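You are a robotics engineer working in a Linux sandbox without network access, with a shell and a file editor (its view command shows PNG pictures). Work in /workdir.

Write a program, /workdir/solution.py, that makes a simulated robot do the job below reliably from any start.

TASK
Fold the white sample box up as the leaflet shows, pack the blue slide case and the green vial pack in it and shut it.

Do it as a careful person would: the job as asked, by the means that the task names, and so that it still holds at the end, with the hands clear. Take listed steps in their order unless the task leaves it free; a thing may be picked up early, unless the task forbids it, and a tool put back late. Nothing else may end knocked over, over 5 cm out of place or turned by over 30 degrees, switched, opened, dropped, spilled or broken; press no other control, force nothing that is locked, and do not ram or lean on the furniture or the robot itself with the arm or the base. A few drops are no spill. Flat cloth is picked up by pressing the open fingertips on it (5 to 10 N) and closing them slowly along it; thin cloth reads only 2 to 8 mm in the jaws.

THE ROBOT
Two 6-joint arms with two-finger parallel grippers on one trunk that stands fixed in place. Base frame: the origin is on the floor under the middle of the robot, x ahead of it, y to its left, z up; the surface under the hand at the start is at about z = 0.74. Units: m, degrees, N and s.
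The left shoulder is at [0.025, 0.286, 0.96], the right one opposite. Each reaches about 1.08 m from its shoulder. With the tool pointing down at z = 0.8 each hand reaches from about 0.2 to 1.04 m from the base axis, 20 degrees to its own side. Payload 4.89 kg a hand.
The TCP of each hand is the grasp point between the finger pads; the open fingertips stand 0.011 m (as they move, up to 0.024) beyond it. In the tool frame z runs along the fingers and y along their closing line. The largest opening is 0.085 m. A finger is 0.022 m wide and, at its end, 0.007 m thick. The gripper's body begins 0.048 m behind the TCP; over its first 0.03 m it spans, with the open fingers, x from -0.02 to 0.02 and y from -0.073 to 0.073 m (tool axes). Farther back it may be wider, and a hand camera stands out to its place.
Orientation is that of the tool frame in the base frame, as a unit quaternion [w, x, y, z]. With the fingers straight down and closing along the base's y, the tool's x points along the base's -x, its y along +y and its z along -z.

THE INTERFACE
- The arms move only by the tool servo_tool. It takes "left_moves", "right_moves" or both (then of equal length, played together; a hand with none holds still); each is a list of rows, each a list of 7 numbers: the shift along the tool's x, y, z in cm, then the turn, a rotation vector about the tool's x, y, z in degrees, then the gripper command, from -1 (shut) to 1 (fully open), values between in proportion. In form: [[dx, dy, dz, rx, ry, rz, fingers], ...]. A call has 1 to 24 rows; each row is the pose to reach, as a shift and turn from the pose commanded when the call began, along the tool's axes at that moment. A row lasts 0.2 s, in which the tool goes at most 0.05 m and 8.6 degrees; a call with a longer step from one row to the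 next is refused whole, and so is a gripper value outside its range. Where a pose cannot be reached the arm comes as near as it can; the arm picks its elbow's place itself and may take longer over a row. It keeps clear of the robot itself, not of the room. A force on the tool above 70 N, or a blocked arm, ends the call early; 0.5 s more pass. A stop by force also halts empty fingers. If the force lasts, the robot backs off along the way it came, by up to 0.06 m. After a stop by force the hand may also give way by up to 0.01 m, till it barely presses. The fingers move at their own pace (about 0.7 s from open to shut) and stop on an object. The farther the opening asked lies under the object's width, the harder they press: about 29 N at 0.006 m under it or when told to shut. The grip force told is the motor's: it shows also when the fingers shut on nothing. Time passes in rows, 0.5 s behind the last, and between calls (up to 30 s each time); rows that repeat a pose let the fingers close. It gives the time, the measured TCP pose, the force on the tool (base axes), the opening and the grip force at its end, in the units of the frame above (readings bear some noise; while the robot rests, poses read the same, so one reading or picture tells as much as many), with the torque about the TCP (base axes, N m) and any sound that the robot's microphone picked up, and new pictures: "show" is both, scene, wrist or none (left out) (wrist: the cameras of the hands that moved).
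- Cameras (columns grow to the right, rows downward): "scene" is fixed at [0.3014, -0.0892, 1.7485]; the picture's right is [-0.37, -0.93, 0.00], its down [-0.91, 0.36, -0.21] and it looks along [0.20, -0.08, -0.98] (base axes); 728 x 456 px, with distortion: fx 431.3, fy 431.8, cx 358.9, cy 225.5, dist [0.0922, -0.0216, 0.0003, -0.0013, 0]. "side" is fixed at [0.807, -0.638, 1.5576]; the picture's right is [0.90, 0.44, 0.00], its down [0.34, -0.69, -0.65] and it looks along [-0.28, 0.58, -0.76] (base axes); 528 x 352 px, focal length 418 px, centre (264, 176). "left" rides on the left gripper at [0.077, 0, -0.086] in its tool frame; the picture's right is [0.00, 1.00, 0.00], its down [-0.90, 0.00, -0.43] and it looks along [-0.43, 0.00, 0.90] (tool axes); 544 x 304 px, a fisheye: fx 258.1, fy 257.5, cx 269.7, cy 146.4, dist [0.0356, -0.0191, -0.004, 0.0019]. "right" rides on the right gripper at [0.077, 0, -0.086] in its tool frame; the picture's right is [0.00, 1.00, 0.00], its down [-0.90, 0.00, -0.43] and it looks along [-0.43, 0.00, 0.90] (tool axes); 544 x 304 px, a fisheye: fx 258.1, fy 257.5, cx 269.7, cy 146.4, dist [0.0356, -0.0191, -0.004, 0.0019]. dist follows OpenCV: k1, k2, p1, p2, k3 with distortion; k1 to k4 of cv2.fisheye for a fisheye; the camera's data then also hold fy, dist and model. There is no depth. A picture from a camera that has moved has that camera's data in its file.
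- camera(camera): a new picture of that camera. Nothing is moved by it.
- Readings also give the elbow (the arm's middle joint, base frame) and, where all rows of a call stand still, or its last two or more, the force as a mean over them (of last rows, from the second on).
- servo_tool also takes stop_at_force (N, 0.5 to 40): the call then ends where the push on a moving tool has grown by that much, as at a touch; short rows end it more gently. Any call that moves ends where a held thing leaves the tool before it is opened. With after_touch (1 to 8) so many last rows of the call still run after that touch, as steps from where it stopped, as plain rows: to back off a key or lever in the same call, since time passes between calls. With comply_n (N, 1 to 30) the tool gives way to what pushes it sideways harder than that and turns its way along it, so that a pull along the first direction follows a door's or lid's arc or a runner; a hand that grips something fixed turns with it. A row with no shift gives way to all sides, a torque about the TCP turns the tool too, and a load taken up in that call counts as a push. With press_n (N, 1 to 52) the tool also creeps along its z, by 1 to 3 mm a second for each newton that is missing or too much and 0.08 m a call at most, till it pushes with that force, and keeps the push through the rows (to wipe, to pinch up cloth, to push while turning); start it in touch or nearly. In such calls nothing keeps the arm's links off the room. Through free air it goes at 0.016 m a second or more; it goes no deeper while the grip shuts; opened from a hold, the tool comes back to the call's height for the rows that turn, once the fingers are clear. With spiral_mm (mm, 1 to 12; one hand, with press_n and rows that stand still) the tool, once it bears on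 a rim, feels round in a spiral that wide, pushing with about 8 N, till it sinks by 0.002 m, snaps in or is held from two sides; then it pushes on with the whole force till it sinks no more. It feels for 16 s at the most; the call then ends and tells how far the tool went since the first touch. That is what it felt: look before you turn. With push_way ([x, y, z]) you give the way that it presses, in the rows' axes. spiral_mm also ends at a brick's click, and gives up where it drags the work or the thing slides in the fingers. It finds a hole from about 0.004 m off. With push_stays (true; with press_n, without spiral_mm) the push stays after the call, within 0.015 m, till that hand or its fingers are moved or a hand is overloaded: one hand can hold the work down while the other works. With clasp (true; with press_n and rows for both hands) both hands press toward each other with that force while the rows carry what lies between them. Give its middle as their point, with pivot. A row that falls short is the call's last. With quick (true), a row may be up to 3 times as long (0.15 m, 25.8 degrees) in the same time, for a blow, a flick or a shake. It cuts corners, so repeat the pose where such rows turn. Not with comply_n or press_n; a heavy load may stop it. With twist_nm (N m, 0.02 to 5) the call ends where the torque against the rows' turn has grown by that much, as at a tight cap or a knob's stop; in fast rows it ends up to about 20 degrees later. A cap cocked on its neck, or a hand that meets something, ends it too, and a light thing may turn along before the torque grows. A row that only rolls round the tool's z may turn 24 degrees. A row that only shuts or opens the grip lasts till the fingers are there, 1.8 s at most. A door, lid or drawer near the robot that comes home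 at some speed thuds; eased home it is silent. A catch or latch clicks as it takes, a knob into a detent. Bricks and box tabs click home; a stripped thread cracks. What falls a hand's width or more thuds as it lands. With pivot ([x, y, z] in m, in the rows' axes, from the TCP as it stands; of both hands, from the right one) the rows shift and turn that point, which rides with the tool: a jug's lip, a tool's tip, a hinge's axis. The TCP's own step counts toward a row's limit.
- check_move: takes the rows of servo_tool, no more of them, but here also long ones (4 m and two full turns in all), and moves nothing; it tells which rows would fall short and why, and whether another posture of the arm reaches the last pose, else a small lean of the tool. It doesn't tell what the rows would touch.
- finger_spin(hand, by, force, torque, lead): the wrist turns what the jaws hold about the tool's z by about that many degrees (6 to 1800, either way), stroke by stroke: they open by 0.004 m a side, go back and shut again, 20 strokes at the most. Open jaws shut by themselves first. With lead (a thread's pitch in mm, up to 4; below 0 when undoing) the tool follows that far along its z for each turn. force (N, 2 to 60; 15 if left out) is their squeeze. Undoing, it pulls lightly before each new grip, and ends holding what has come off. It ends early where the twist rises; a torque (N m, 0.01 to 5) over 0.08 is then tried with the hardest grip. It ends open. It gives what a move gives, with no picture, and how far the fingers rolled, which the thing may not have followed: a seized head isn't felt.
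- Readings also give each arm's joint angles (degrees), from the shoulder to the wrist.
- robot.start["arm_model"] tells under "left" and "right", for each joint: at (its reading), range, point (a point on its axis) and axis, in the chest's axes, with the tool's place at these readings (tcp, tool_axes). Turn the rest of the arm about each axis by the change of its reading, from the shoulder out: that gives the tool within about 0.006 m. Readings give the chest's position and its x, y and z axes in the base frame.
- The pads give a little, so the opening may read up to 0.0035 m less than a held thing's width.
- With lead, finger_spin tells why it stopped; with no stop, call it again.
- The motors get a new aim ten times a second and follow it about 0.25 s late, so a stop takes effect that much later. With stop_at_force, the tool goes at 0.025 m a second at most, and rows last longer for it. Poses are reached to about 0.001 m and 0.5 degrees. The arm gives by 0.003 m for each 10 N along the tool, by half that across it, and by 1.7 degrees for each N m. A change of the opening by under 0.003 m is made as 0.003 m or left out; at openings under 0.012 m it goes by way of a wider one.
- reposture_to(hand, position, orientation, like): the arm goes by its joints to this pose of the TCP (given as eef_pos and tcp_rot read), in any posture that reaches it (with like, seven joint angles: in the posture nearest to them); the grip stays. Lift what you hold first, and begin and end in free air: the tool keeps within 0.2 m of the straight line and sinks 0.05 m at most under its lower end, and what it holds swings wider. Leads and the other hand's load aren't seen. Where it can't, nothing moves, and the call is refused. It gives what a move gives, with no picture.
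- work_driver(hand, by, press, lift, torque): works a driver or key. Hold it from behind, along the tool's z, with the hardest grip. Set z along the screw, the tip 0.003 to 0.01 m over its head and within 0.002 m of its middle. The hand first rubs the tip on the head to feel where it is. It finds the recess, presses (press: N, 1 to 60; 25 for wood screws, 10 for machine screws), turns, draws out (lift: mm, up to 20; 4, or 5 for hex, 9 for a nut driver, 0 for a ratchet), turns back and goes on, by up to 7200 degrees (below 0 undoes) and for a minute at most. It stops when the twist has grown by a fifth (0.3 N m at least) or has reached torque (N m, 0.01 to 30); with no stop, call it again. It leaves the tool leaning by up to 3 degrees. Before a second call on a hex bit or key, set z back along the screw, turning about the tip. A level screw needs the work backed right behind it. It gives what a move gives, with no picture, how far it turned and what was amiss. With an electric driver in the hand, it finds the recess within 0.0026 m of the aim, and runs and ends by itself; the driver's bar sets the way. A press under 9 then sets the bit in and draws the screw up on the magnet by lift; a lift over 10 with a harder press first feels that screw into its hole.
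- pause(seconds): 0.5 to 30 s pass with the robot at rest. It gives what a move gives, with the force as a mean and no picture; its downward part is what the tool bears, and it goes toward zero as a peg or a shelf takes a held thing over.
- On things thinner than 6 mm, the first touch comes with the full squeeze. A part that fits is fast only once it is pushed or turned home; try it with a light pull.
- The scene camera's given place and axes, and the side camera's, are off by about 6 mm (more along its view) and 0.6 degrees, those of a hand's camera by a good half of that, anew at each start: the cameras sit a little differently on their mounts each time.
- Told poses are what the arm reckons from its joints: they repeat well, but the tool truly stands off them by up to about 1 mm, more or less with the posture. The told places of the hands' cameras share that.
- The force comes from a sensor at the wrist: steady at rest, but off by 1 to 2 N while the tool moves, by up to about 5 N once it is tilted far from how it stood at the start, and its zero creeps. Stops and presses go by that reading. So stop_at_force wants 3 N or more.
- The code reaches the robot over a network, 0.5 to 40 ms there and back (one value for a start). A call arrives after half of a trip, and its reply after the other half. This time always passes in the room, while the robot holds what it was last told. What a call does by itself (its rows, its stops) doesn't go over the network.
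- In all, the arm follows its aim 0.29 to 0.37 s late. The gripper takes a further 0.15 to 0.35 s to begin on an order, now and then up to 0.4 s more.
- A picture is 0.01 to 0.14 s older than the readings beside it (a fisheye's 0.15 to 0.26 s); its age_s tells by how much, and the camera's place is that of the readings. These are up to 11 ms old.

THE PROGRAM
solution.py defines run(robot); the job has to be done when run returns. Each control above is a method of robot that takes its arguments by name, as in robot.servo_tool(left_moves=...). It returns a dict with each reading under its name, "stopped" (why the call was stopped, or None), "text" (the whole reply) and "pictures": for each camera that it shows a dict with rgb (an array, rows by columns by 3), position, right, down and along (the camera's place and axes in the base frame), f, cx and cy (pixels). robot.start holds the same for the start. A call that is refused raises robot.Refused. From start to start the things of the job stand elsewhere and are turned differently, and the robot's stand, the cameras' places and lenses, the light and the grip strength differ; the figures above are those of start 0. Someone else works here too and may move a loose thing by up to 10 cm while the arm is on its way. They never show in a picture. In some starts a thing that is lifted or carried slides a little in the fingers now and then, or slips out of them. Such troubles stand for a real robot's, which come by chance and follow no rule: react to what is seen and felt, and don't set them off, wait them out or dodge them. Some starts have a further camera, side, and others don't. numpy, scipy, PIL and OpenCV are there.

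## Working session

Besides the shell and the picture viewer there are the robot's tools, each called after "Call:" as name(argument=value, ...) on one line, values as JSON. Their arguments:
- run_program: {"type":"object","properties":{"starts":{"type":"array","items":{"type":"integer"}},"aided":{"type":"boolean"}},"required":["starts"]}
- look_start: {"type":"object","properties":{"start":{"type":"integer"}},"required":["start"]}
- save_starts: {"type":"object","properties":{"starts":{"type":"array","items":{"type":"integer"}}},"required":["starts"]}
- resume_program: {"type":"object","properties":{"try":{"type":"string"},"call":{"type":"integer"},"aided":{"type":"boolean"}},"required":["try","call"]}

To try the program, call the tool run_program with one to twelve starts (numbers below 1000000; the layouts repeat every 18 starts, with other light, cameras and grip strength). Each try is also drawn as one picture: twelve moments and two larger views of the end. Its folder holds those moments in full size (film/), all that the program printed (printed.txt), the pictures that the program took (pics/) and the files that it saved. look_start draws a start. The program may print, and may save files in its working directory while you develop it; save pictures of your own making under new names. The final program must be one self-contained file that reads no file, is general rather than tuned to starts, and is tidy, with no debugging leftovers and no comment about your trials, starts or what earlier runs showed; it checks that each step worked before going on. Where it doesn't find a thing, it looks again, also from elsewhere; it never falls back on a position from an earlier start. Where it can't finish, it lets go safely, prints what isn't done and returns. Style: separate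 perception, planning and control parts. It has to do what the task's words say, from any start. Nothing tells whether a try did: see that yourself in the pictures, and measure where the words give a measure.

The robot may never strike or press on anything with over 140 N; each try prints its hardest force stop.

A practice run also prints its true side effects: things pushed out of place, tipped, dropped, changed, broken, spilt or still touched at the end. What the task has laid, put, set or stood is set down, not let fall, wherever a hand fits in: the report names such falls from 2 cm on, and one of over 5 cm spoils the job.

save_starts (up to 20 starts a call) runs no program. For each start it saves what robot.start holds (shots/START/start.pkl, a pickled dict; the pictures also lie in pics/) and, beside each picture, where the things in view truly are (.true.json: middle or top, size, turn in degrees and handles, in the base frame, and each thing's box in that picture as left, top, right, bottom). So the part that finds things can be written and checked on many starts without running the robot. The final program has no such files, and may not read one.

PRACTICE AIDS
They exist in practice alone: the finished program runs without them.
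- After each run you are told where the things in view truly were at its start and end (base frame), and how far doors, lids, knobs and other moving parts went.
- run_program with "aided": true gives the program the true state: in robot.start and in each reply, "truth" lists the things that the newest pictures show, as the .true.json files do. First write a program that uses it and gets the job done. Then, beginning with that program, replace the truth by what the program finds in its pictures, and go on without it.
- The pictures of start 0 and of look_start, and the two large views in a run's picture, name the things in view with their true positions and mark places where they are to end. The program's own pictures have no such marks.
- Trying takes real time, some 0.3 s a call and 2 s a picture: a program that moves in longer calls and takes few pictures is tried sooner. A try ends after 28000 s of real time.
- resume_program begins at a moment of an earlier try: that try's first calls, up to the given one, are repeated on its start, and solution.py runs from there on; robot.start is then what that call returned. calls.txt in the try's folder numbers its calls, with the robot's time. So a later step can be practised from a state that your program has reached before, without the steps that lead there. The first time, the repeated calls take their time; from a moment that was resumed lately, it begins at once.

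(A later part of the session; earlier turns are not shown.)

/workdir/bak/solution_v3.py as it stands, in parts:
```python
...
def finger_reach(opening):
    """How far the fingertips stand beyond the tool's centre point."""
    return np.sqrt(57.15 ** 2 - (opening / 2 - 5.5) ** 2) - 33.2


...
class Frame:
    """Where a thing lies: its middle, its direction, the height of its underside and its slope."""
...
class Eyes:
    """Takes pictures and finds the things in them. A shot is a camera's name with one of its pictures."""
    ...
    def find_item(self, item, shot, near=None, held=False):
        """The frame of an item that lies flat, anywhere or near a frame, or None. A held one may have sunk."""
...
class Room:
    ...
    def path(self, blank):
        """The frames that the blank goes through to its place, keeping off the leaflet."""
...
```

```bash
cd /workdir && cat solution.py | sed -n 990,1447p
```

```text
            above = blank.world((40, 0, 200))
            for hand in SIDES:
                shots += [self.shot_from(hand, (above, tool(180 + turn * SIDES[hand]), 0.)) for turn in (90, 0, -90)]
                self.step_aside(hand)
            fit = self.eyes.fit_blank(shots, blank)
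            if fit and self.search('blank', self.eyes.search_blank).frame.is_near(blank, 8, 2):
                self.eyes.correct_mounts(fit)
                items = self.survey(ITEMS)
                self.room = Room(*self.eyes.free_depth(self.eyes.take('scene'), self.box), self.box, items)
                return
        raise Failed('the blank was not recognised from near by')

    # Making room

    def make_room(self):
        """Moves the items out of the way and, while it is flat, brings the blank to its place."""
        if self.room is None:
            self.calibrate()
        for _ in range(10):
            items = self.survey(() if self.packing else ITEMS)
            must_slide = self.is_flat() and not self.room.is_in_place(self.box)
            path = self.room.path(self.box) if must_slide else [self.box]
            areas = self.room.needed_areas(path)
            in_the_way = [item for item, frame in items.items() if clearance(item, frame, areas) < 8]
            if in_the_way:
                self.park(in_the_way[0], items, areas)
            elif must_slide:
                self.slide_blank(path)
            else:
                return
        raise Failed('no room could be made round the box')

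    def park(self, item, items, areas):
        hand, spot = nearer_hand(items[item]), self.room.parking_place(item, items, areas)
        frame = self.pick(hand, item, items[item], self.choose_grip(item, items[item]))
        self.carry(hand, [frame.origin, spot.origin], LOW)
        self.set_down(hand, item, spot, LOW)

    def slide_blank(self, path):
        """Slides the blank over the table between both hands' open fingertips, which close in till both feel it."""
        hands = self.hands
        left_side, camera, path = clamp_stroke(path)

        def poses(frames, gap, z):
            v = left_side * (130 + FINGER_HALF + gap)
            return {hand: [frame.pose((0, side * v, z), tool(camera), WIDE) for frame in frames]
                    for hand, side in SIDES.items()}

        hands.go_both(poses(path[:1], 10, 130))
        hands.go_both(poses(path[:1], 10, 8))
        hands.go_both(poses(path[:1], 10, .8), 2.5)
        outward = left_side * path[0].axes[:, 1]
        for gap in (-.3, -.7, -1.1, -1.5, -1.9):
            hands.go_both(poses(path[:1], gap, .8), 2.5)
            if min(side * outward @ hands.force(hand) for hand, side in SIDES.items()) > 2:
                break
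        hands.go_both(poses(path, gap, .8))
        hands.go_both(poses(path[-1:], 6, .8), 4.)
        hands.go_both(poses(path[-1:], 6, 80))

    # Carrying

    def choose_grip(self, item, frame):
        """The most upright grip that the nearer arm can take."""
        for grip in grips(frame):
            if self.hands.reaches(nearer_hand(frame), [over_item(item, frame, grip, back) for back in (190, 65, -10)]):
                return grip
        raise Failed(f'the {item.name} is out of reach')

    def pick(self, hand, item, frame, grip):
        """Grips the item across its width, looking again till it is seen to lie still. Returns where it lay."""
        hands = self.hands
        hands.go(hand, over_item(item, frame, grip, 190))
        for _ in range(ATTEMPTS):
            shot = self.shot_from(hand, over_item(item, frame, grip, 65))
            expected, frame = frame, self.eyes.find_item(item, shot, frame)
            if frame is None:
                break
            if frame.is_near(expected, 10, 8, 180):
                hands.go(hand, over_item(item, frame, grip, 48))
                if hands.feel(hand, over_item(item, frame, grip), 6, 4.):
                    break
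                hands.grip(hand, item.width - 7)
                if abs(hands.width(hand) - item.width + 1) > 4:
                    break
                self.load = hand, item, frame
                return frame
        raise Failed(f'the {item.name} was not gripped')

    def carry(self, hand, places, height, camera=None):
        """Takes the held item over the places with its underside at that height."""
        _, axes, opening = self.hands.pose(hand)
        poses = [(np.array([x, y, TABLE + height + GRIP_HEIGHT]), axes, opening) for x, y, _ in places]
        turn = [] if camera is None else [(poses[-1][0], tool(camera), opening)]
        self.hands.go(hand, *poses, *turn)

    def set_down(self, hand, item, target, height):
        """Takes the held item to the target at that height and sets it down, however it has shifted in the fingers."""
        hands = self.hands
        point, axes, opening = hands.pose(hand)
        held = self.eyes.find_item(item, self.eyes.take(hand), Frame(*point[:2], 0, point[2] - GRIP_HEIGHT), held=True)
        along = np.cross(UP, axes[:, 1])
        place = target.origin - along * (np.clip((held.origin - point) @ along, -35, 35) if held else 0.)
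        self.carry(hand, [point, place], height)
        if not hands.feel(hand, (place + UP * (GRIP_HEIGHT + 8), axes, opening), 8, 5.):
            hands.feel(hand, (place, axes, opening), 8)
        if hands.tip(hand)[2] > target.z + item.height + 4:
            raise Failed(f'the {item.name} met something on its way down')
        self.load = None
        hands.grip(hand, item.width + 6)
        hands.lift(hand, 80)

    def put_back(self, hand, item, frame):
        """Sets an item that is still in the fingers down where it was taken from."""
        self.load = None
        if self.hands.width(hand) > item.width - 5:
            self.carry(hand, [self.hands.tip(hand), *way_into_box(self.box, frame)[::-1], frame.origin], OVER_WALL)
            self.set_down(hand, item, frame, LOW)

    # Folding

    def is_pinned(self, pin):
        return self.pinned == pin and self.hands.force(pin[0])[2] > pin[-1] / 2

    def pin(self, pin):
        """Holds the box down with one hand's shut fingers."""
        hand, u, toward, lean, newtons = pin
        hands, axes = self.hands, tool(toward, lean)
        self.unpin()
        touch = CARD + FINGER_HALF * cos_sin(lean)[1]
        hands.go(hand, *[self.box.pose((u, 0, z), axes) for z in (90, touch + 12, touch + 4)])
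        hands.feel(hand, self.box.pose((u, 0, touch - 4), axes), 4)
        hands.press(hand, newtons)
        self.pinned = pin

    def unpin(self):
        if self.pinned:
            self.hands.lift(self.pinned[0], 85)
        self.pinned = None

    def fold_till(self, least, fold, pin, view, also_loose=()):
        """Folds the panels one by one till a look shows each of them at its least angle.

        fold(panel) returns the angle at which the panel should come to rest.
        """
        if self.pinned not in (None, pin):
            self.pin(pin)
        for _ in range(2 * len(least) + 2):
            self.look(view, [*also_loose, *least])
            short = [panel for panel, angle in least.items() if self.folds[panel] < angle]
            if not short:
                return
            if self.is_pinned(pin):
                self.folds[short[0]] = fold(short[0])
            else:
                self.pin(pin)
        raise Failed(f'the {short[0]} did not stay folded')

    def pry(self, hand, crease, angles, push=13.):
        """Lifts a panel by pushing on its edge, if that lies on the table, so that a finger will fit under it."""
        hands, length = self.hands, crease.length
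        hands.go(hand, *[crease.at(length + 7, z) for z in (70, 12, 4)])
        hands.tare(hand)
        for _ in range(3):
            hands.feel(hand, crease.at(length + 7, -4), 3, .8)
            floor = crease.place_of(hands.tip(hand))[1] - .3
            if floor < 1.2:
                break
        r = length + 1
        for _ in range(7):
            hands.go(hand, crease.at(r, floor), step=3., rest=1)
            force = crease.along(hands.force(hand), 0)
            if force > push - 2.5:
                break
            r -= np.clip((push - force) * .33, .7, 3.5)
        else:
            return
        error = crease.place_of(hands.tip(hand))[0] - length
        crease.point, r = crease.point + crease.out * error, r - error
        for last, angle in zip((0, *angles), angles):
            hands.go(hand, crease.behind((last + angle) / 2, r, -floor), crease.behind(angle, r, -floor))
            force = crease.along(hands.force(hand), angle)
            if force < 2:
                break
            r -= np.clip((push - force) * .3, -2, 2.5)

    def fold_panel(self, hand, crease, start, over, lean=0.):
        """Folds a panel past its angle and holds it there, as card springs back. A lean gets the fingers under it."""
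        hands, length = self.hands, crease.length
        leans = {angle: np.interp(angle, [0, 80], [lean, 0]) for angle in range(start, 90, 8)}
        up = [crease.behind(angle, length - 2 - tilt / 7, 9, tilt) for angle, tilt in leans.items()]
        down = [crease.behind(angle, length - 11) for angle in np.linspace(90, over, (over - 90) // 8 + 2)]
        hands.go(hand, *up, *down, rest=1)
        hands.wait(5)
        hands.go(hand, *down[::-1], crease.at(.7 * length, length - 11), crease.at(.7 * length, 75))
        return over * REST_SHARE

    def fold_ear(self, hand, end, side, over):
        hands = self.hands
        hands.go(hand, ear_pose(self.box, end, side, 0, 75, 14), ear_pose(self.box, end, side, 0, gap=14))
        arc = [ear_pose(self.box, end, side, angle) for angle in np.linspace(0, over, 16)]
        hands.go(hand, *arc)
        hands.wait(4)
        hands.go(hand, *arc[:5:-1], ear_pose(self.box, end, side, 60, 75))
        return over * REST_SHARE

    def fold_sides(self):
        def fold(panel):
            side = sign_of(panel)
            crease = Crease(self.box, (-10, side * SIDE_V), side * 90, 48.6, -90)
            self.pry('left', crease, (3, 10, 19, 29, 39, 48))
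            self.hands.go('left', crease.behind(36, 50.6), crease.at(54.6, 29), crease.at(54.6, 2.5))
            return self.fold_panel('left', crease, 14, 136)

        self.fold_till(both('side', 65), fold, PIN_FROM_BACK, VIEW_OF_FRONT)

    def fold_front_ears(self):
        self.fold_till(both('front ear', 60), lambda panel: self.fold_ear('left', -1, sign_of(panel), 160),
                       PIN_FROM_BACK, VIEW_OF_FRONT, both('side', 0))

    def raise_front_wall(self):
        hands = self.hands

        def fold(_):
            hands.go('left', self.box.pose((-190, 0, 110), tool(180)))
            crease = Crease(self.box, (-122, 0), 180, 51, 180)
            if self.folds['front wall'] < 12:
                self.pry('left', crease, (3, 10, 19, 28, 37, 45, 52))
                hands.wait(2)
                hands.go('left', crease.behind(46, 53))
            hands.go('left', crease.at(59, 30), crease.at(63, 12, 30))
            crease = Crease(self.box, (FRONT_U, 0), 180, 101.2, 180)
            arc = [crease.behind(angle, radius=np.interp(angle, [10, 30, 60, 90], [97, 93, 88, 85]),
                                 drop=np.interp(angle, [10, 30, 90], [6, 8, 0]),
                                 lean=np.interp(angle, [30, 90], [30, 10]))
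                   for angle in (10, 20, 30, 42, 54, 66, 78, 90)]
            hands.go('left', *arc, step=8.)
            hands.wait(2)
            hands.go('left', crease.at(30, 80), crease.at(95, 75), crease.at(110, 130))
            self.folds.update({'wall top': 7, 'inner wall': 11})
            return 40

        self.fold_till({'front wall': 28}, fold, PIN_FROM_BACK, VIEW_OF_FRONT, both('side', 0))

    def lock_front_wall(self):
        locked = {**both('side', 89.7), 'front wall': 89.5, 'wall top': 90, 'inner wall': 90}
        self.unpin()
        for _ in range(3):
            clicked = self.hands.clicks >= 2
            self.look(VIEW_OF_FRONT, ['front wall', *both('side', 0)], locked if clicked else ())
            if clicked and self.folds['front wall'] > 80:
                self.folds.update(locked)
                return
            self.roll_inner_wall()
            self.seat_tabs()
        raise Failed('the tabs did not click home')

    def roll_inner_wall(self):
        """The right hand holds a side upright; the left one turns the inner wall in and pinches it to the front wall.

        The inner finger rises as it closes, so that it does not drag the tabs onto the floor.
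        """
        hands, box, axes = self.hands, self.box, tool(0, 30)
        hands.go('right', box.pose((20, -88, 75), axes, 50), rest=2)
        hands.go('right', box.pose((20, -88, 16), axes, 50))
        pinch = [box.pose((20, v, 16), axes, opening) for v, opening in ((-85, 30), (-SIDE_V, 12), (-SIDE_V, 0))]
        hands.go_on('right', *pinch, step=1.5, rest=1)
        hands.press('right', 15)
        approach = [((-215, 120), (-182, 155)), ((-215, 50), (-182, 85)), ((-205, 22), (-172, 57)),
                    ((-153, 27), (-120, 62)), ((-115, 42), (-82, 77)), ((-88, 46), (-55, 82))]
        roll = [((-77, 42), (-43, 77)), ((-76, 30), (-39, 66)), ((-75, 22), (-38, 56)),
                ((-75, 19), (-39, 47)), ((-74.5, 17), (-40, 36)), ((-74, 17), (-42, 24)),
                ((-76, 16), (-45, 12)), ((-75, 16), (-53, 14)), ((-74, 16), (-60, 16))]
        hands.go('left', *[straddle(box, *tips, -30) for tips in approach])
        hands.go_on('left', *[straddle(box, *tips, -30) for tips in roll], step=4., turn=3.)
        hands.go_on('left', box.pose((-68.5, -30, 17), tool(-90)), rest=4)
        self.folds.update({'front wall': 50, 'wall top': 40, 'inner wall': 60})
        hands.grip('right', 30)
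        hands.lift('right', 75)

    def seat_tabs(self):
        """Presses on the top of the pinched wall and eases the pinch, so that the tabs slip into their slots."""
        hands, box, axes = self.hands, self.box, tool(0, 20, 45)
        hands.go('right', box.pose((-20, 60, 90), axes), box.pose((-70, 60, 75), axes), box.pose((-70, 60, 62), axes))
        hands.feel('right', box.pose((-70, 60, 48), axes), 4)
        hands.press('right', 45)
        hands.grip('left', 16)
        hands.lift('right', 50)
        hands.go('right', box.pose((60, 60, 120), tool(-90)), box.pose((150, 0, 170), tool(-90)))
        hands.grip('left', 30 if hands.clicks >= 2 else WIDE)
        hands.lift('left', 100)

    def fold_back_ears(self):
        self.fold_till(both('back ear', 60), lambda panel: self.fold_ear('right', 1, sign_of(panel), 166),
                       PIN_FROM_FRONT, VIEW_OF_BACK)

    def raise_lid(self):
        """The right hand gets a finger under the lid's end, pinches it, draws the lid taut and swings it upright."""
        hands = self.hands

        def fold(_):
            box, slope = self.box, self.folds['back wall'] - 4
            if slope < 6:
                crease, slope = Crease(box, (LID_U, 0), 0, 173, 0), 0
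                hands.go('right', box.pose((297, 0, 190), tool(0)))
                self.pry('right', crease, (.8, 2.5, 5, 9, 14, 20, 26, 33), 10)
                hands.wait(2)
                hands.go('right', crease.behind(27, 178), crease.at(200, 110))
            hands.go('right', scoop(box, 45, 90), scoop(box, slope, 35), scoop(box, slope))
            hands.go_on('right', *[scoop(box, angle) for angle in np.linspace(slope, 40, 6)], step=12.)
            hands.go_on('right', fork(box.folded(BACK_U, 40), 264, 14), step=12., rest=2)
            hands.grip('right', 0)
            arc = [fork(box.folded(BACK_U, angle), 270, 0) for angle in range(40, 97, 4)]
            hands.go('right', *arc, rest=1)
            hands.wait(4)
            hands.go('right', *arc[:1:-1])
            self.release_lid(box.folded(BACK_U, 48))
            return 45

        self.fold_till({'back wall': 35}, fold, PIN_FROM_FRONT, VIEW_OF_BACK)

    def pinch_lid(self, lid, u):
        self.hands.go('right', fork(lid, 335, 70), fork(lid, u + finger_reach(0) - finger_reach(70), 70))
        self.hands.grip('right', 0)

    def release_lid(self, lid):
        self.hands.grip('right', 40)
        self.hands.go_on('right', fork(lid, 335, 40))

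    def fold_wings_and_flap(self):
        least = {**both('wing', 70), 'flap': 30}

        def fold(panel):
            lid = self.box.folded(BACK_U, self.folds['back wall'])
            if panel == 'flap':
                return self.fold_flap(lid)
            self.fold_wings(lid, [wing for wing in both('wing', 0) if self.folds[wing] < least[wing]])
            return self.folds[panel]

        self.fold_till(least, fold, PIN_FROM_FRONT, VIEW_OF_BACK)
        self.folds['flap'] = min(self.folds['flap'], FLAP_REST)    # from above, a steeper flap looks the same
        self.unpin()

    def fold_wings(self, lid, wings):
        """The right hand holds the lid by its far end while the left one folds the wings."""
        hands = self.hands
        self.pinch_lid(lid, 232)
        self.unpin()
        hands.go('left', lid.pose((208, 0, 110), tool(-90)))
        for wing in wings:
            crease = Crease(lid, (208, sign_of(wing) * WING_V), sign_of(wing) * 90, 40, -90)
            hands.go('left', crease.at(55, 75, 20), crease.at(55, -15, 35))
            self.folds[wing] = self.fold_panel('left', crease, -10, 158, 35)
        hands.go('left', self.box.pose((-40, 0, 170), tool(-90, 35, 180)), self.box.pose((-40, 0, 170), tool(180, 35)))
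        self.release_lid(lid)

    def fold_flap(self, lid):
        """The right hand pinches the flap and turns it about its crease."""
        hands = self.hands
        self.pinch_lid(lid, 258)
        arc = [fork(lid.folded(FLAP_U, angle), 258, 0) for angle in range(0, 97, 8)]
        hands.go('right', *arc, rest=1)
        hands.wait(2)
        hands.go('right', *arc[:7:-1])
        hands.grip('right', 25)
        hands.lift('right', 60)
        return FLAP_REST

    # Packing and shutting

    def look_into_tray(self):
        shot = self.look(VIEW_OF_TRAY, ['back wall'])
        for item in ITEMS:
            if (outline := self.eyes.find_in_tray(item, shot, self.box)) is not None:
                self.packed[item] = outline

    def put_in(self, item, target):
        box, frame = self.box, self.locate(item)
        _, lean = self.choose_grip(item, frame)
        if lean:    # only upright fingers fit into the tray
            self.park(item, {item: frame}, self.room.needed_areas([box]))
            frame = self.locate(item)
        hand, camera = nearer_hand(frame), wrist_heading(frame.yaw)
        frame = self.pick(hand, item, frame, (camera, 0))
        self.carry(hand, [frame.origin, *way_into_box(box, frame)], LOW, wrist_heading(box.yaw, camera))
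        self.set_down(hand, item, target, OVER_WALL)
        if hand != VIEW_OF_TRAY[0]:
            self.step_aside(hand)

    def pack(self):
        self.packing = True
        self.look_into_tray()
        for item in ITEMS:
            if item not in self.packed:
                self.put_in(item, packing_place(item, self.box, self.packed))
                self.look_into_tray()
            if item not in self.packed:
                raise Failed(f'the {item.name} does not lie in the box')

    def shut_lid(self):
        for _ in range(3):
            self.look(VIEW_OF_TRAY, ['back wall', 'lid'])
            self.tuck_lid_in()
            shot = self.shot_of_box(*VIEW_OF_TOP)
            self.step_aside()
            if self.eyes.lid_is_flush(shot, self.box):
                return
        raise Failed('the lid did not stay shut')

    def tuck_lid_in(self):
        """The right hand brings the back wall up and the lid down; the left one backs the box and guides the flap."""
        hands, box = self.hands, self.box
        front = Crease(box, (-73.3, 0), 180, 0, 180)
        hands.go('left', front.at(20, 110, 45, WIDE), front.at(12, 46, 45, WIDE), front.at(0, 46, 45, WIDE))
        hands.go('right', box.pose((330, 0, 200), tool(-90)), straddle(box, (320, 70), (283, 120)))
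        approach = [((215, 45), (178, 95)), ((185, 40), (150, 90)), ((150, 48), (115, 98))]
        hands.go_on('right', *[straddle(box, *tips) for tips in approach], step=15.)
        lower_tips = {90: (105, 53), 70: (85, 48), 55: (76, 42), 44: (74.5, 37), 34: (74.5, 33), 24: (74.5, 30)}
        for slope, lower in lower_tips.items():
            hands.go_on('right', straddle(box, lower, on_lid(box, slope)), step=8., turn=5.)
        hands.go('left', front.at(22, 50, 30), front.at(28, 72))
        hands.go('left', *[front.at(r, z) for r, z in ((15, 72), (9, 63), (3, 56), (-5, 56), (-13.5, 56))], step=4.)
        for slope in (17, 10):
            hands.go_on('right', straddle(box, (74.5, 25), on_lid(box, slope)), step=2., turn=2.)
        hands.go('left', front.at(10, 58), front.at(10, 100), front.at(-45, 100), front.at(-45, 75))
        hands.feel('left', front.at(-45, 50.5), 12, 3.)
        hands.wait(3)
        hands.go_on('right', straddle(box, (95, 35), (30, 85)), straddle(box, (150, 80), (85, 130)))
        hands.lift('left', 60)
        self.step_aside('left')


def attempt(job, step, refused):
    """Does a step; after a mishap it lets go, looks round and begins again. Returns the last trouble, or None."""
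    trouble = None
    for _ in range(ATTEMPTS):
        try:
            if trouble:
                job.let_go()
                job.make_room()
            step()
            return None
        except (Failed, refused) as error:
            trouble = error
    return trouble


def run(robot):
    job = Job(robot)
    steps = job.steps()
    for index, (_, step) in enumerate(steps):
        trouble = attempt(job, step, robot.Refused)
        if trouble:
            with suppress(Failed, robot.Refused):
                job.let_go()
            print(f'Stopped: {trouble}. Not done:', '; '.join(name for name, _ in steps[index:]))
            return
    print('The box is folded, packed and shut.')
```

```bash
cd /workdir && python3 - <<'E'
from PIL import Image
import glob
fs=sorted(glob.glob('runs/073_*/film.png'))+sorted(glob.glob('runs/074_*/film.png'))
ims=[Image.open(f).convert('RGB') for f in fs]
print(ims[0].size)
for k,(a,b) in enumerate(((0,9),(9,18))):
    cr=[im.crop((0,600,im.width,im.height)) for im in ims[a:b]]
    w,h=cr[0].size
    s=0.5
    w2,h2=int(w*s),int(h*s)
    M=Image.new('RGB',(w2*2,h2*5))
    for i,c in enumerate(cr):
        M.paste(c.resize((w2,h2)),((i%2)*w2,(i//2)*h2))
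    M.save(f'dev/ends07{3+k}.png'); print(M.size)
E
```

```text
(1280, 1000)
(1280, 1000)
(1280, 1000)
```

View /workdir/dev/ends073.png

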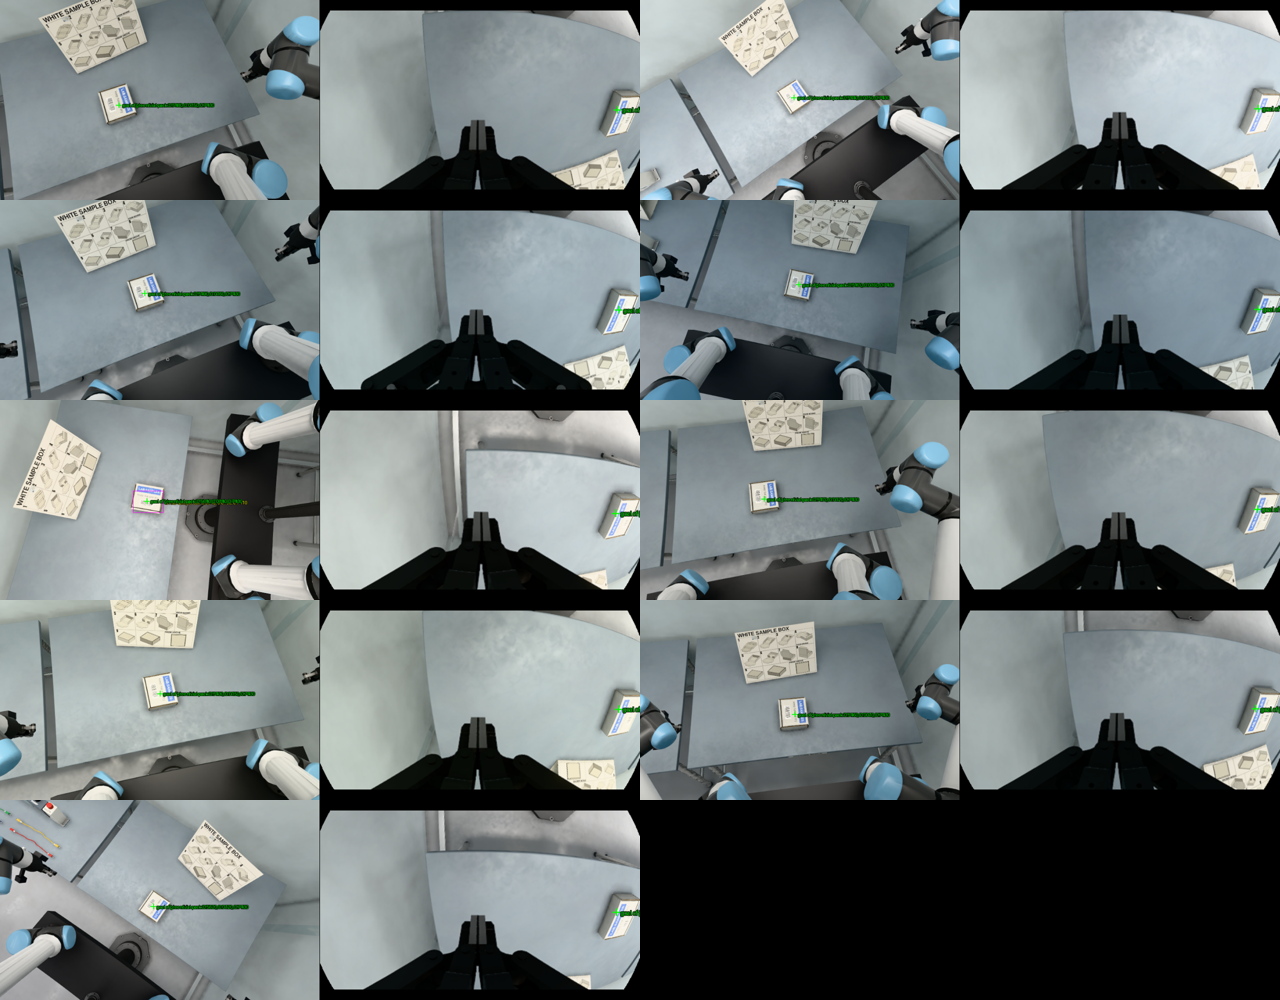

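View /workdir/dev/ends074.png

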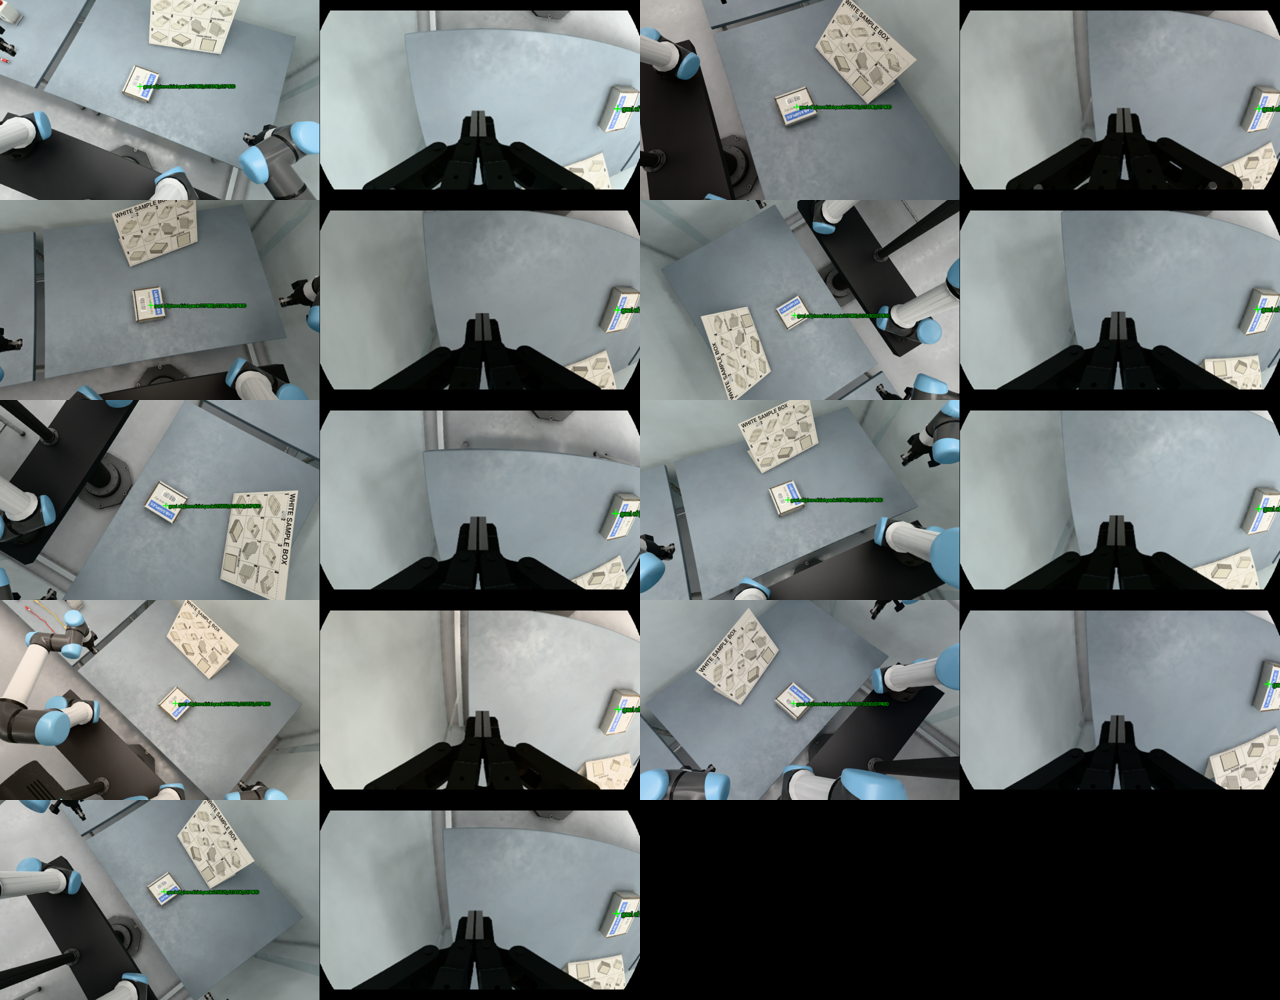

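```bash
cd /workdir && ls runs/074_start3617 && cat runs/074_start3617/printed.txt | tail -20 && sed -n 280,315p runs/074_start3617/calls.txt | cut -c1-260 && ls runs/074_start3617/pics | tail -30; cat dev/seq.py
```

```text
calls.txt
film
film.png
pics
printed.txt
solution.py
The box is folded, packed and shut.
280 556.6 s camera
281 559.0 s servo_tool
282 561.9 s servo_tool
283 564.8 s servo_tool
284 566.7 s servo_tool
285 568.2 s servo_tool
286 571.7 s servo_tool
287 571.7 s camera
288 576.6 s servo_tool
289 576.6 s camera
290 576.8 s check_move
291 579.5 s servo_tool
292 581.4 s servo_tool
293 581.4 s camera
294 582.4 s servo_tool
295 585.5 s servo_tool
296 587.8 s servo_tool
297 592.3 s servo_tool
298 592.3 s camera
299 594.6 s servo_tool
300 596.5 s servo_tool
301 597.4 s servo_tool
302 598.4 s servo_tool
303 600.2 s servo_tool
304 601.5 s servo_tool
305 602.5 s servo_tool
306 606.8 s servo_tool
307 608.7 s servo_tool
308 609.6 s servo_tool
309 610.6 s servo_tool
310 612.4 s servo_tool
311 614.3 s servo_tool
312 615.1 s servo_tool
313 616.2 s servo_tool
314 618.0 s servo_tool
315 619.0 s servo_tool
292_right.json
292_right.png
298_right.json
298_right.png
307_right.json
307_right.png
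311_left.json
311_left.png
313_scene.json
313_scene.png
317_left.json
317_left.png
322_left.json
322_left.png
330_left.json
330_left.png
332_scene.json
332_scene.png
336_right.json
336_right.png
341_right.json
341_right.png
360_scene.json
360_scene.png
362_left.json
362_left.png
364_left.json
364_left.png
389_right.json
389_right.png
import glob,os,re,sys
for d in sorted(sum((glob.glob(f'/workdir/runs/{p}_*') for p in sys.argv[1:]),[])):
    L=[l.split() for l in open(d+'/calls.txt')]
    seq=''.join({'servo_tool':'.','camera':'C','pause':'P','check_move':'k'}.get(l[3],'?') for l in L)
    pics=sorted(p for p in os.listdir(d+'/pics') if p.endswith('.png') and not p.startswith('000'))
    it=iter(p.split('_')[-1][0].upper() for p in pics)
    seq=re.sub(r'\.+',lambda m:str(len(m.group())),''.join(next(it,'C') if c=='C' else c for c in seq))
    seq=re.sub(r'1L4L1\dP2L1\dP2L1L2P2L2P2L1L1\dP3P2L2L[23]\dL1R4R2P2R2P2R1R1\dP11P4R1R6P3P5R4R3P4R2L',' FOLD ',seq.replace('1SS1L1L1L2R1R1R2S1SS1S','CAL '))
    print(os.path.basename(d), seq)
```

```bash
cd /workdir && python3 - <<'E'
from PIL import Image
import os
d='runs/074_start3617/pics/'
print(sorted(os.listdir(d))[-44:])
names=['292_right','298_right','307_right','311_left','317_left','322_left']
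M=Image.new('RGB',(544*2,304*3))
for i,n in enumerate(names):
    M.paste(Image.open(d+n+'.png').convert('RGB').resize((544,304)),((i%2)*544,(i//2)*304))
M.save('dev/m3617.png')
E
python3 dev/seq.py 073 074; sed -n 315,365p runs/074_start3617/calls.txt | tr '\n' ';'
```

```text
['217_right.json', '217_right.png', '222_right.json', '222_right.png', '229_right.json', '229_right.png', '236_right.json', '236_right.png', '238_right.json', '238_right.png', '271_right.json', '271_right.png', '273_right.json', '273_right.png', '292_right.json', '292_right.png', '298_right.json', '298_right.png', '307_right.json', '307_right.png', '311_left.json', '311_left.png', '313_scene.json', '313_scene.png', '317_left.json', '317_left.png', '322_left.json', '322_left.png', '330_left.json', '330_left.png', '332_scene.json', '332_scene.png', '336_right.json', '336_right.png', '341_right.json', '341_right.png', '360_scene.json', '360_scene.png', '362_left.json', '362_left.png', '364_left.json', '364_left.png', '389_right.json', '389_right.png']
073_start3600 CAL k2L4L6Sk2R4R6S11S FOLD 1Sk2L4L6L1Sk2R20S1L1Sk2L18S1L1Sk2R4R7L1L17P5R1
073_start3601 CAL k2R4R6S12S FOLD 1Sk2L4L6L1Sk2R4R7L1L17P5R1
073_start3602 CAL k2L4L6Sk2R4R6S12S FOLD 1Sk2L19S1L1Sk2L4L6L1Sk2R4R7L1L17P5R1
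073_start3603 CAL k2L18Sk2L4L6Sk2R4R6S11S1S FOLD 1Sk2L4L6L1Sk2R4R7L1L17P5R1
073_start3604 CAL k2R1R1R4R6S11S1L4L13P2L12P2L13P2L1L2P2L2P2L1L13P3P2L2L29L1R4R2P2R2P2R1R14P11P4R1R6P3P5R4R3P4R2L1Sk2L4L6L1Sk2R4R7L1L17P5R1
073_start3605 CAL k2L4L6Sk2R4R6S10S13S FOLD 1Sk2L4L6L1Sk2R4R7L1L17P5R1
073_start3606 CAL k2L4L6Sk2R4R6S10S12S FOLD 1Sk2L4L6L1Sk2R4R7L1L17P5R1
073_start3607 CAL k2R4R6S10S FOLD 1Sk2L19S1L1Sk2L4L6L1Sk2R4R7L1L17P5R1
073_start3608 CAL k2R4R6S10S11S FOLD 1Sk2L4L6L1Sk2R4R7L1L17P5R1
074_start3609 CAL k2L4L6Sk2R4R6S12S FOLD 1Sk2L4L6L1Sk2R4R7L1L17P5R1
074_start3610 CAL k2L4L6Sk2R4R6S12S FOLD 1Sk2L4L6L1Sk2R1R4R7L1L17P5R1
074_start3611 CAL k2L4L6S12S FOLD 1Sk2L4L6L1Sk2R4R7L1L17P5R1
074_start3612 CAL 12S FOLD 1Sk2L4L6L1Sk2R4R7L1L17P5R1
074_start3613 CAL k2R4R6S11S FOLD 1Sk2L4L6L1Sk2R4R7L1L17P5R1
074_start3614 CAL k2L4L6Sk2R4R6S13S FOLD 1Sk2L19S1L1Sk2L4L6L1Sk2R4R7L1L17P5R1
074_start3615 CAL k2R4R6S12S FOLD 1Sk2L4L6L1Sk2R4R7L1L17P5R1
074_start3616 CAL k2R4R6S FOLD 1Sk2L4L6L1Sk2R4R7L1L17P5R1
074_start3617 CAL k2L4L6Sk2R4R6S13S FOLD 1Sk2L4L6L1Sk2R4R17S1L1L17P5R1
315 619.0 s servo_tool;316 619.0 s camera;317 623.9 s servo_tool;318 623.9 s camera;319 628.0 s servo_tool;320 628.0 s camera;321 632.9 s servo_tool;322 636.6 s servo_tool;323 638.9 s servo_tool;324 640.0 s servo_tool;325 641.2 s servo_tool;326 643.1 s servo_tool;327 644.4 s servo_tool;328 645.5 s servo_tool;329 646.6 s servo_tool;330 648.4 s servo_tool;331 649.5 s servo_tool;332 651.4 s servo_tool;333 655.0 s servo_tool;334 656.5 s servo_tool;335 657.8 s servo_tool;336 659.7 s servo_tool;337 662.1 s servo_tool;338 665.6 s pause;339 667.2 s servo_tool;340 668.5 s servo_tool;341 669.8 s servo_tool;342 674.2 s servo_tool;343 676.5 s servo_tool;344 676.5 s camera;345 680.4 s servo_tool;
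```

View /workdir/dev/m3617.png

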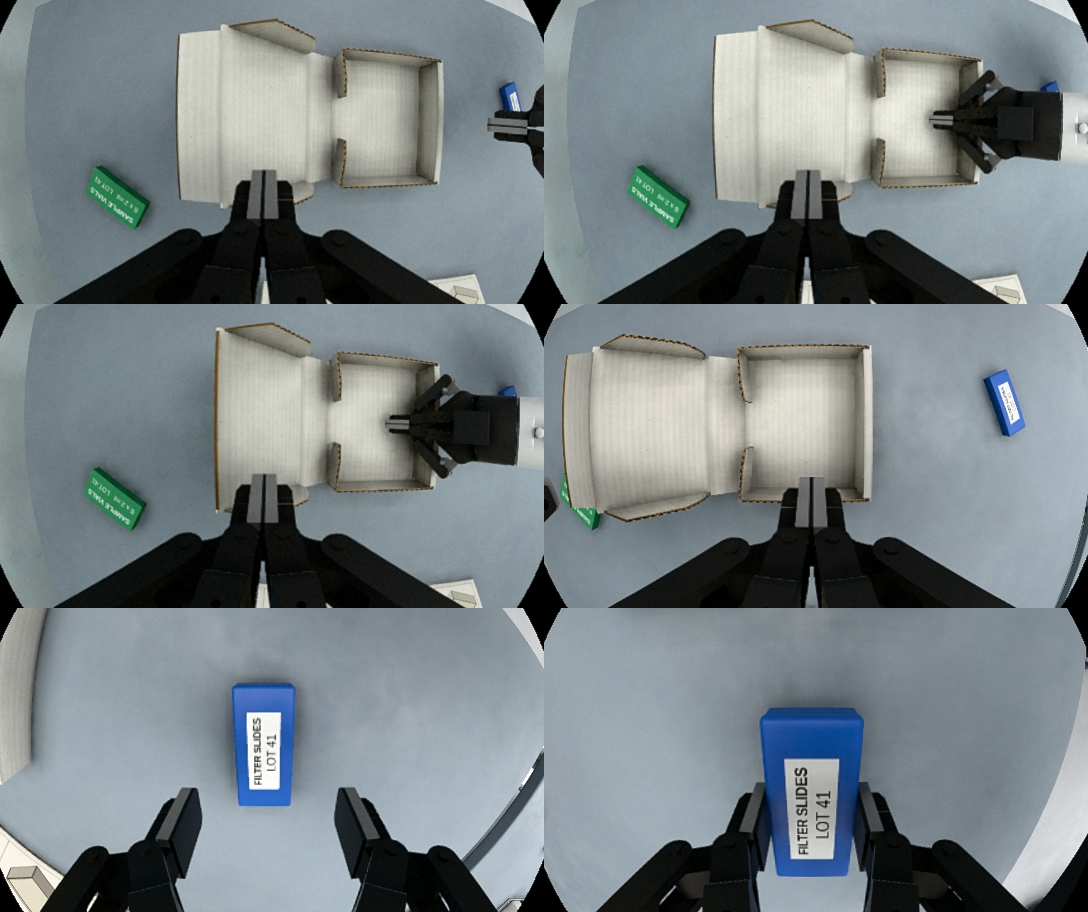

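```bash
cd /workdir && python3 - <<'E'
from PIL import Image
d='runs/074_start3617/pics/'
names=['330_left','336_right','341_right','360_scene','362_left','364_left']
M=Image.new('RGB',(544*2,304*3))
for i,n in enumerate(names):
    M.paste(Image.open(d+n+'.png').convert('RGB').resize((544,304)),((i%2)*544,(i//2)*304))
M.save('dev/m3617b.png')
E
```

```text
(no output)
```

View /workdir/dev/m3617b.png

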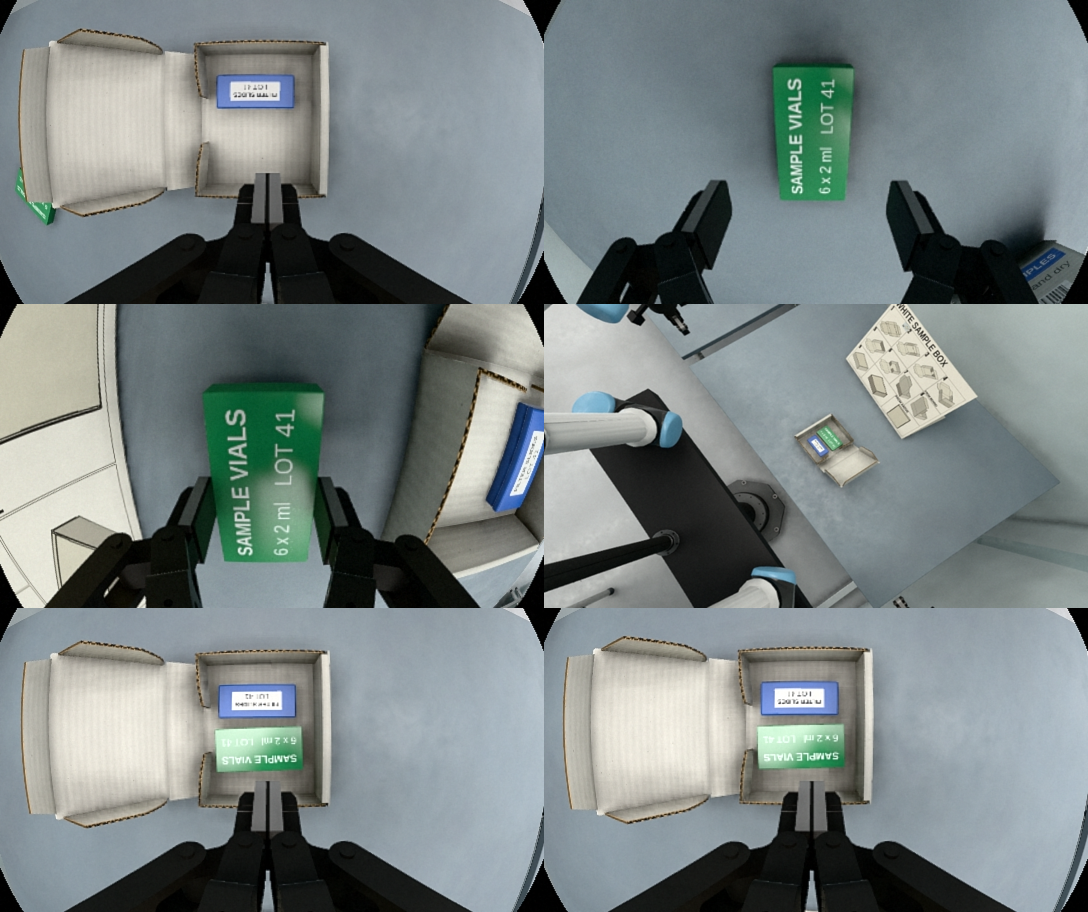

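```bash
cd /workdir && cat runs/074_start3617/pics/341_right.json; echo; ls dev | head -100; cat mk.sh; ls runs | wc -l; ls runs | awk -F_ '{print $1}' | sort -u | tail -12
```

```text
{"position": [0.7346, -0.0575, 0.8792], "right": [-1.0, -0.0031, -0.0017], "down": [-0.0034, 0.9025, 0.4307], "along": [0.0002, 0.4307, -0.9025], "f": 258.1, "cx": 269.7, "cy": 146.4, "fy": 257.5, "dist": [0.0356, -0.0191, -0.004, 0.0019], "model": "fisheye", "age_s": 0.177}
a.png
aid.py
b.png
base.py
cam.py
ctl.py
data.py
e1.py
e10.py
e11.py
e12.py
e13.py
e14.py
e15.py
e16.py
e2.py
e3.py
e4.py
e5.py
e6.py
e7.py
e8.py
e9.py
ends069.png
ends070.png
ends073.png
ends074.png
ev.py
ev2.py
exp_reach.txt
lg.py
m0.png
m1.png
m2.png
m3617.png
m3617b.png
overlay.py
per.py
pry.py
r.py
r2.py
retries.png
seq.py
slides.png
slit.py
slit2.py
slit3.py
steps.py
sum.py
t1.py
t2.py
t3.py
t4.py
t5.py
t6.py
t7.py
t_bad.txt
t_once.txt
tr.sh
tr2.sh
v.png
v1.py
v2.py
v3.py
w.png
x1.py
#!/bin/sh
# mk.sh "python settings" : development build;  mk.sh final : final build
cd /workdir; cat src/a_*.py src/b_*.py src/c_*.py src/d_*.py src/e_*.py > solution.py
if [ "$1" != final ]; then
printf '\nVERBOSE=True; RESUME=None; FIRST=0; LAST=None; SAVE=True; WRAP=[]\n%s\n' "$1" >> solution.py; cat dev/overlay.py >> solution.py; fi
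python3 -m py_compile solution.py
148
062
063
064
065
067
068
069
070
071
072
073
074
```

```bash
cd /workdir && cat > dev/held.py <<'E'
import sys,glob,json,os,re
sys.path.insert(0,'/workdir/bak')
import numpy as np
from PIL import Image
import solution_v3 as S
from multiprocessing import Pool
def load(f):
    p=json.load(open(f[:-4]+'.json')); p['rgb']=np.array(Image.open(f).convert('RGB')); return p
def one(d):
    out=[]
    for f in sorted(glob.glob(d+'/pics/*_left.png')+glob.glob(d+'/pics/*_right.png')):
        j=json.load(open(f[:-4]+'.json'))
        y=np.array(j['right']); a=np.array(j['along']); dn=np.array(j['down'])
        z=a*.9025-dn*.4307; x=np.cross(y,z)
        tcp=np.array(j['position'])*1000-x*77+z*86
        if not (770<tcp[2]<805 and z[2]<-.99): continue
        p=load(f); hand=f.split('_')[-1][:-4]
        eyes=S.Eyes(None)
        for item in S.ITEMS:
            px=p['rgb'][120:200,250:290].reshape(-1,3).astype(float)
            green=np.mean((px[:,1]>px[:,2]*1.25))>.3
            if (item.colour=='green')!=green: continue
            tip=tcp+z*S.finger_reach(item.width-7)
            h=eyes.find_item(item,(hand,p),S.Frame(*tip[:2],0,tip[2]-4),held=True)
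            if h: out.append(f"{os.path.basename(f)[:5]}{item.colour[0]} s{tip[2]-4-h.z:+.1f} a{(h.origin-tip)@x:+.1f}")
            else: out.append(f"{os.path.basename(f)[:5]}{item.colour[0]} NONE")
    return os.path.basename(d)+'  '+' | '.join(out)
ds=sorted(sum((glob.glob(f'/workdir/runs/{p}_*') for p in sys.argv[1:]),[]))
with Pool(4) as P:
    for l in P.imap(one,ds): print(l)
E
python3 dev/held.py 067 068 069 070 071 072 073 074
```

```text
067_start106  345_lb s-0.3 a+2.8 | 364_rg s-1.5 a-0.6
068_start1003  040_rg s+4.9 a-4.1 | 302_lb s+1.6 a+2.4 | 321_rg s+3.9 a-4.6
068_start1006  040_rg s-5.2 a+0.8 | 288_lb s+6.0 a-4.5 | 307_rg s-5.4 a+1.2
068_start1008  040_lb s+9.8 a-5.8 | 060_rg s-3.0 a+2.5 | 319_lb s+8.6 a-4.3 | 338_rg s-1.8 a+2.8
069_start110  039_lb s-1.2 a+1.6 | 059_rg s-2.8 a+7.1 | 318_lb s+1.7 a+3.7 | 337_rg s-2.5 a+5.6
069_start111  039_lb s+2.5 a+1.4 | 059_rg s+1.1 a-0.6 | 318_lb s+2.7 a+0.2 | 337_rg s+2.1 a-1.9
069_start112  039_rg s+1.6 a-3.4 | 304_lb s+1.5 a-2.0 | 323_rg s+2.2 a-2.8
069_start113  039_lb s+9.0 a-0.5 | 059_rg s+0.1 a+4.1 | 328_lb s+9.1 a+0.8 | 347_rg s-0.7 a+5.0
069_start114  039_lb s+7.8 a-0.4 | 059_rb NONE | 079_rg s-5.4 a+4.3 | 341_lb s+8.6 a+0.0 | 360_rg s-4.4 a+1.7
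069_start115  040_rg s-8.4 a+0.5 | 324_lb s-1.7 a+4.1 | 343_rg s-8.2 a+0.6
069_start116  039_lb s+4.9 a-2.8 | 059_rg s+2.8 a-2.3 | 328_lb s+5.2 a-3.7 | 347_rg s+3.1 a-2.8
069_start117  040_lb s+1.4 a-0.5 | 060_rg s-1.3 a+1.0 | 319_lb s+1.4 a-0.1 | 338_rg s-3.9 a+2.2
069_start119  039_lb s+1.3 a-2.6 | 300_lb s+1.6 a-1.8 | 319_rg s-2.5 a+5.1
069_start124  070_rg s+7.4 a-0.7 | 317_lb s+5.0 a-6.7 | 336_rg s+7.9 a-0.5
070_start118  039_lb s-2.1 a+0.2 | 059_rg s+3.1 a+0.0 | 349_lb s-1.8 a+0.3 | 368_rg s+1.9 a+0.7
070_start120  286_lb s+5.6 a-2.2 | 305_rg s+4.3 a-0.9
070_start121  040_rg s+5.1 a+4.3 | 300_lb s+6.9 a-3.7 | 319_rg s+4.8 a+5.1
070_start122  039_lb s+0.8 a-2.0 | 059_rg s+3.9 a+0.0 | 318_lb s-0.3 a-2.9 | 337_rg s+3.7 a-0.9
070_start123  039_rg s+2.7 a+2.6 | 299_lb s+2.3 a-0.6 | 318_rg s+2.6 a+1.7
070_start125  039_lb s+3.2 a+0.9 | 059_rg s-1.7 a-4.3 | 347_lb s+3.3 a+1.4 | 366_rg s-2.6 a-0.6
070_start126  040_lb s+3.1 a-3.3 | 060_rg s+0.4 a-2.1 | 319_lb s+2.6 a-3.4 | 338_rg s-0.5 a-0.7
070_start127  070_rg s-0.2 a-0.5 | 328_lb s+7.4 a-3.9 | 347_rg s+0.2 a-1.5
070_start142  039_rg s+5.0 a+1.9 | 288_lb s+0.4 a-0.1 | 307_rg s+3.7 a+1.4
070_start20483  040_lb s+3.0 a-2.4 | 060_rg s-3.8 a-3.1 | 316_lb s+2.4 a-3.2 | 335_rg s-4.0 a-2.1
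070_start5006  040_lb s+1.1 a-0.2 | 060_rg s+0.9 a+2.3 | 318_lb s-1.0 a-1.1 | 337_rg s-0.1 a+1.5
070_start7311  039_lb s-2.0 a+0.8 | 059_rg s-2.9 a-3.1 | 317_lb s-1.6 a+0.7 | 336_rg s-1.1 a-3.1
071_start115  041_rg s-8.5 a+0.1
071_start116  040_lb s+4.5 a-2.5 | 060_rg s+3.1 a-2.1
071_start124  040_rg s+6.6 a-1.5
071_start127  040_rg s+0.7 a-1.8
072_start1008  041_lb s+10.0 a-5.5 | 060_rg s-3.6 a+2.6
072_start113  040_lb s+8.7 a-0.9 | 060_rg s+0.0 a+3.3
072_start115  041_rg s-8.1 a+0.5
072_start127  040_rg s+0.3 a-1.5
072_start133  041_rg s+5.4 a-3.0
072_start151  041_rg s+6.3 a-2.6
073_start3600  040_lb s-5.5 a+3.1 | 060_rg s-3.2 a-5.3 | 318_lb s-5.6 a+3.6 | 395_rg s-2.9 a-4.5
073_start3601  040_rg s+8.0 a-9.0 | 305_lb s+8.3 a+0.8 | 324_rg s+2.7 a-1.0
073_start3602  040_lb s+1.9 a+0.7 | 060_rg s+8.7 a+0.4 | 348_lb s+1.3 a+1.3 | 367_rg s+8.7 a-3.1
073_start3603  069_lb s-6.1 a+4.5 | 089_rg s+0.1 a-0.8 | 345_lb s-5.4 a+1.9 | 364_rg s-0.3 a-1.4
073_start3604  045_rg s+0.0 a-1.7 | 324_lb s+8.6 a-2.5 | 343_rg s-3.5 a+3.8
073_start3605  040_lb s-5.2 a+2.7 | 060_rg s+2.6 a-1.0 | 335_lb s-6.6 a+1.3 | 354_rg s+2.2 a+0.6
073_start3606  040_lb s+7.3 a-3.2 | 060_rg s-6.1 a-0.5 | 334_lb s+5.4 a-2.4 | 353_rg s-5.5 a+0.8
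073_start3607  041_rg s+1.0 a-1.0 | 332_lb s+1.8 a+0.2 | 351_rg s+0.9 a-0.9
073_start3608  040_rg s-2.3 a-1.3 | 315_lb s+6.4 a-1.6 | 334_rg s-1.9 a-1.2
074_start3609  041_lb s+6.5 a-4.3 | 061_rg s+7.0 a-3.7 | 323_lb s+5.9 a-5.2 | 342_rg s+0.0 a+10.0
074_start3610  040_lb s+2.9 a-2.6 | 061_rg s+8.1 a+0.4 | 322_lb s+3.9 a-2.3 | 343_rg s+9.0 a-0.4
074_start3611  040_lb s-3.5 a+1.4 | 304_lb s-4.6 a+1.6 | 323_rg s+2.6 a-1.0
074_start3612  287_lb s-0.9 a-0.4 | 306_rg s+0.2 a-2.0
074_start3613  040_rg s-11.6 a+4.8 | 307_lb s+2.5 a+3.1 | 326_rg s-12.0 a+3.6
074_start3614  040_lb s+6.4 a-5.9 | 060_rg s-4.9 a+1.2 | 352_lb s+5.0 a-5.8 | 371_rg s-4.9 a+0.9
074_start3615  040_rg s+5.9 a-0.7 | 303_lb s+1.7 a-2.2 | 322_rg s+6.2 a-1.8
074_start3616  040_rg s+3.3 a-3.5 | 290_lb s-9.3 a+5.0 | 309_rg s+2.8 a-3.5
074_start3617  040_lb s-3.3 a+2.7 | 060_rg s-0.4 a+3.9 | 322_lb s-3.8 a+2.9 | 341_rg s+8.6 a+4.4
```

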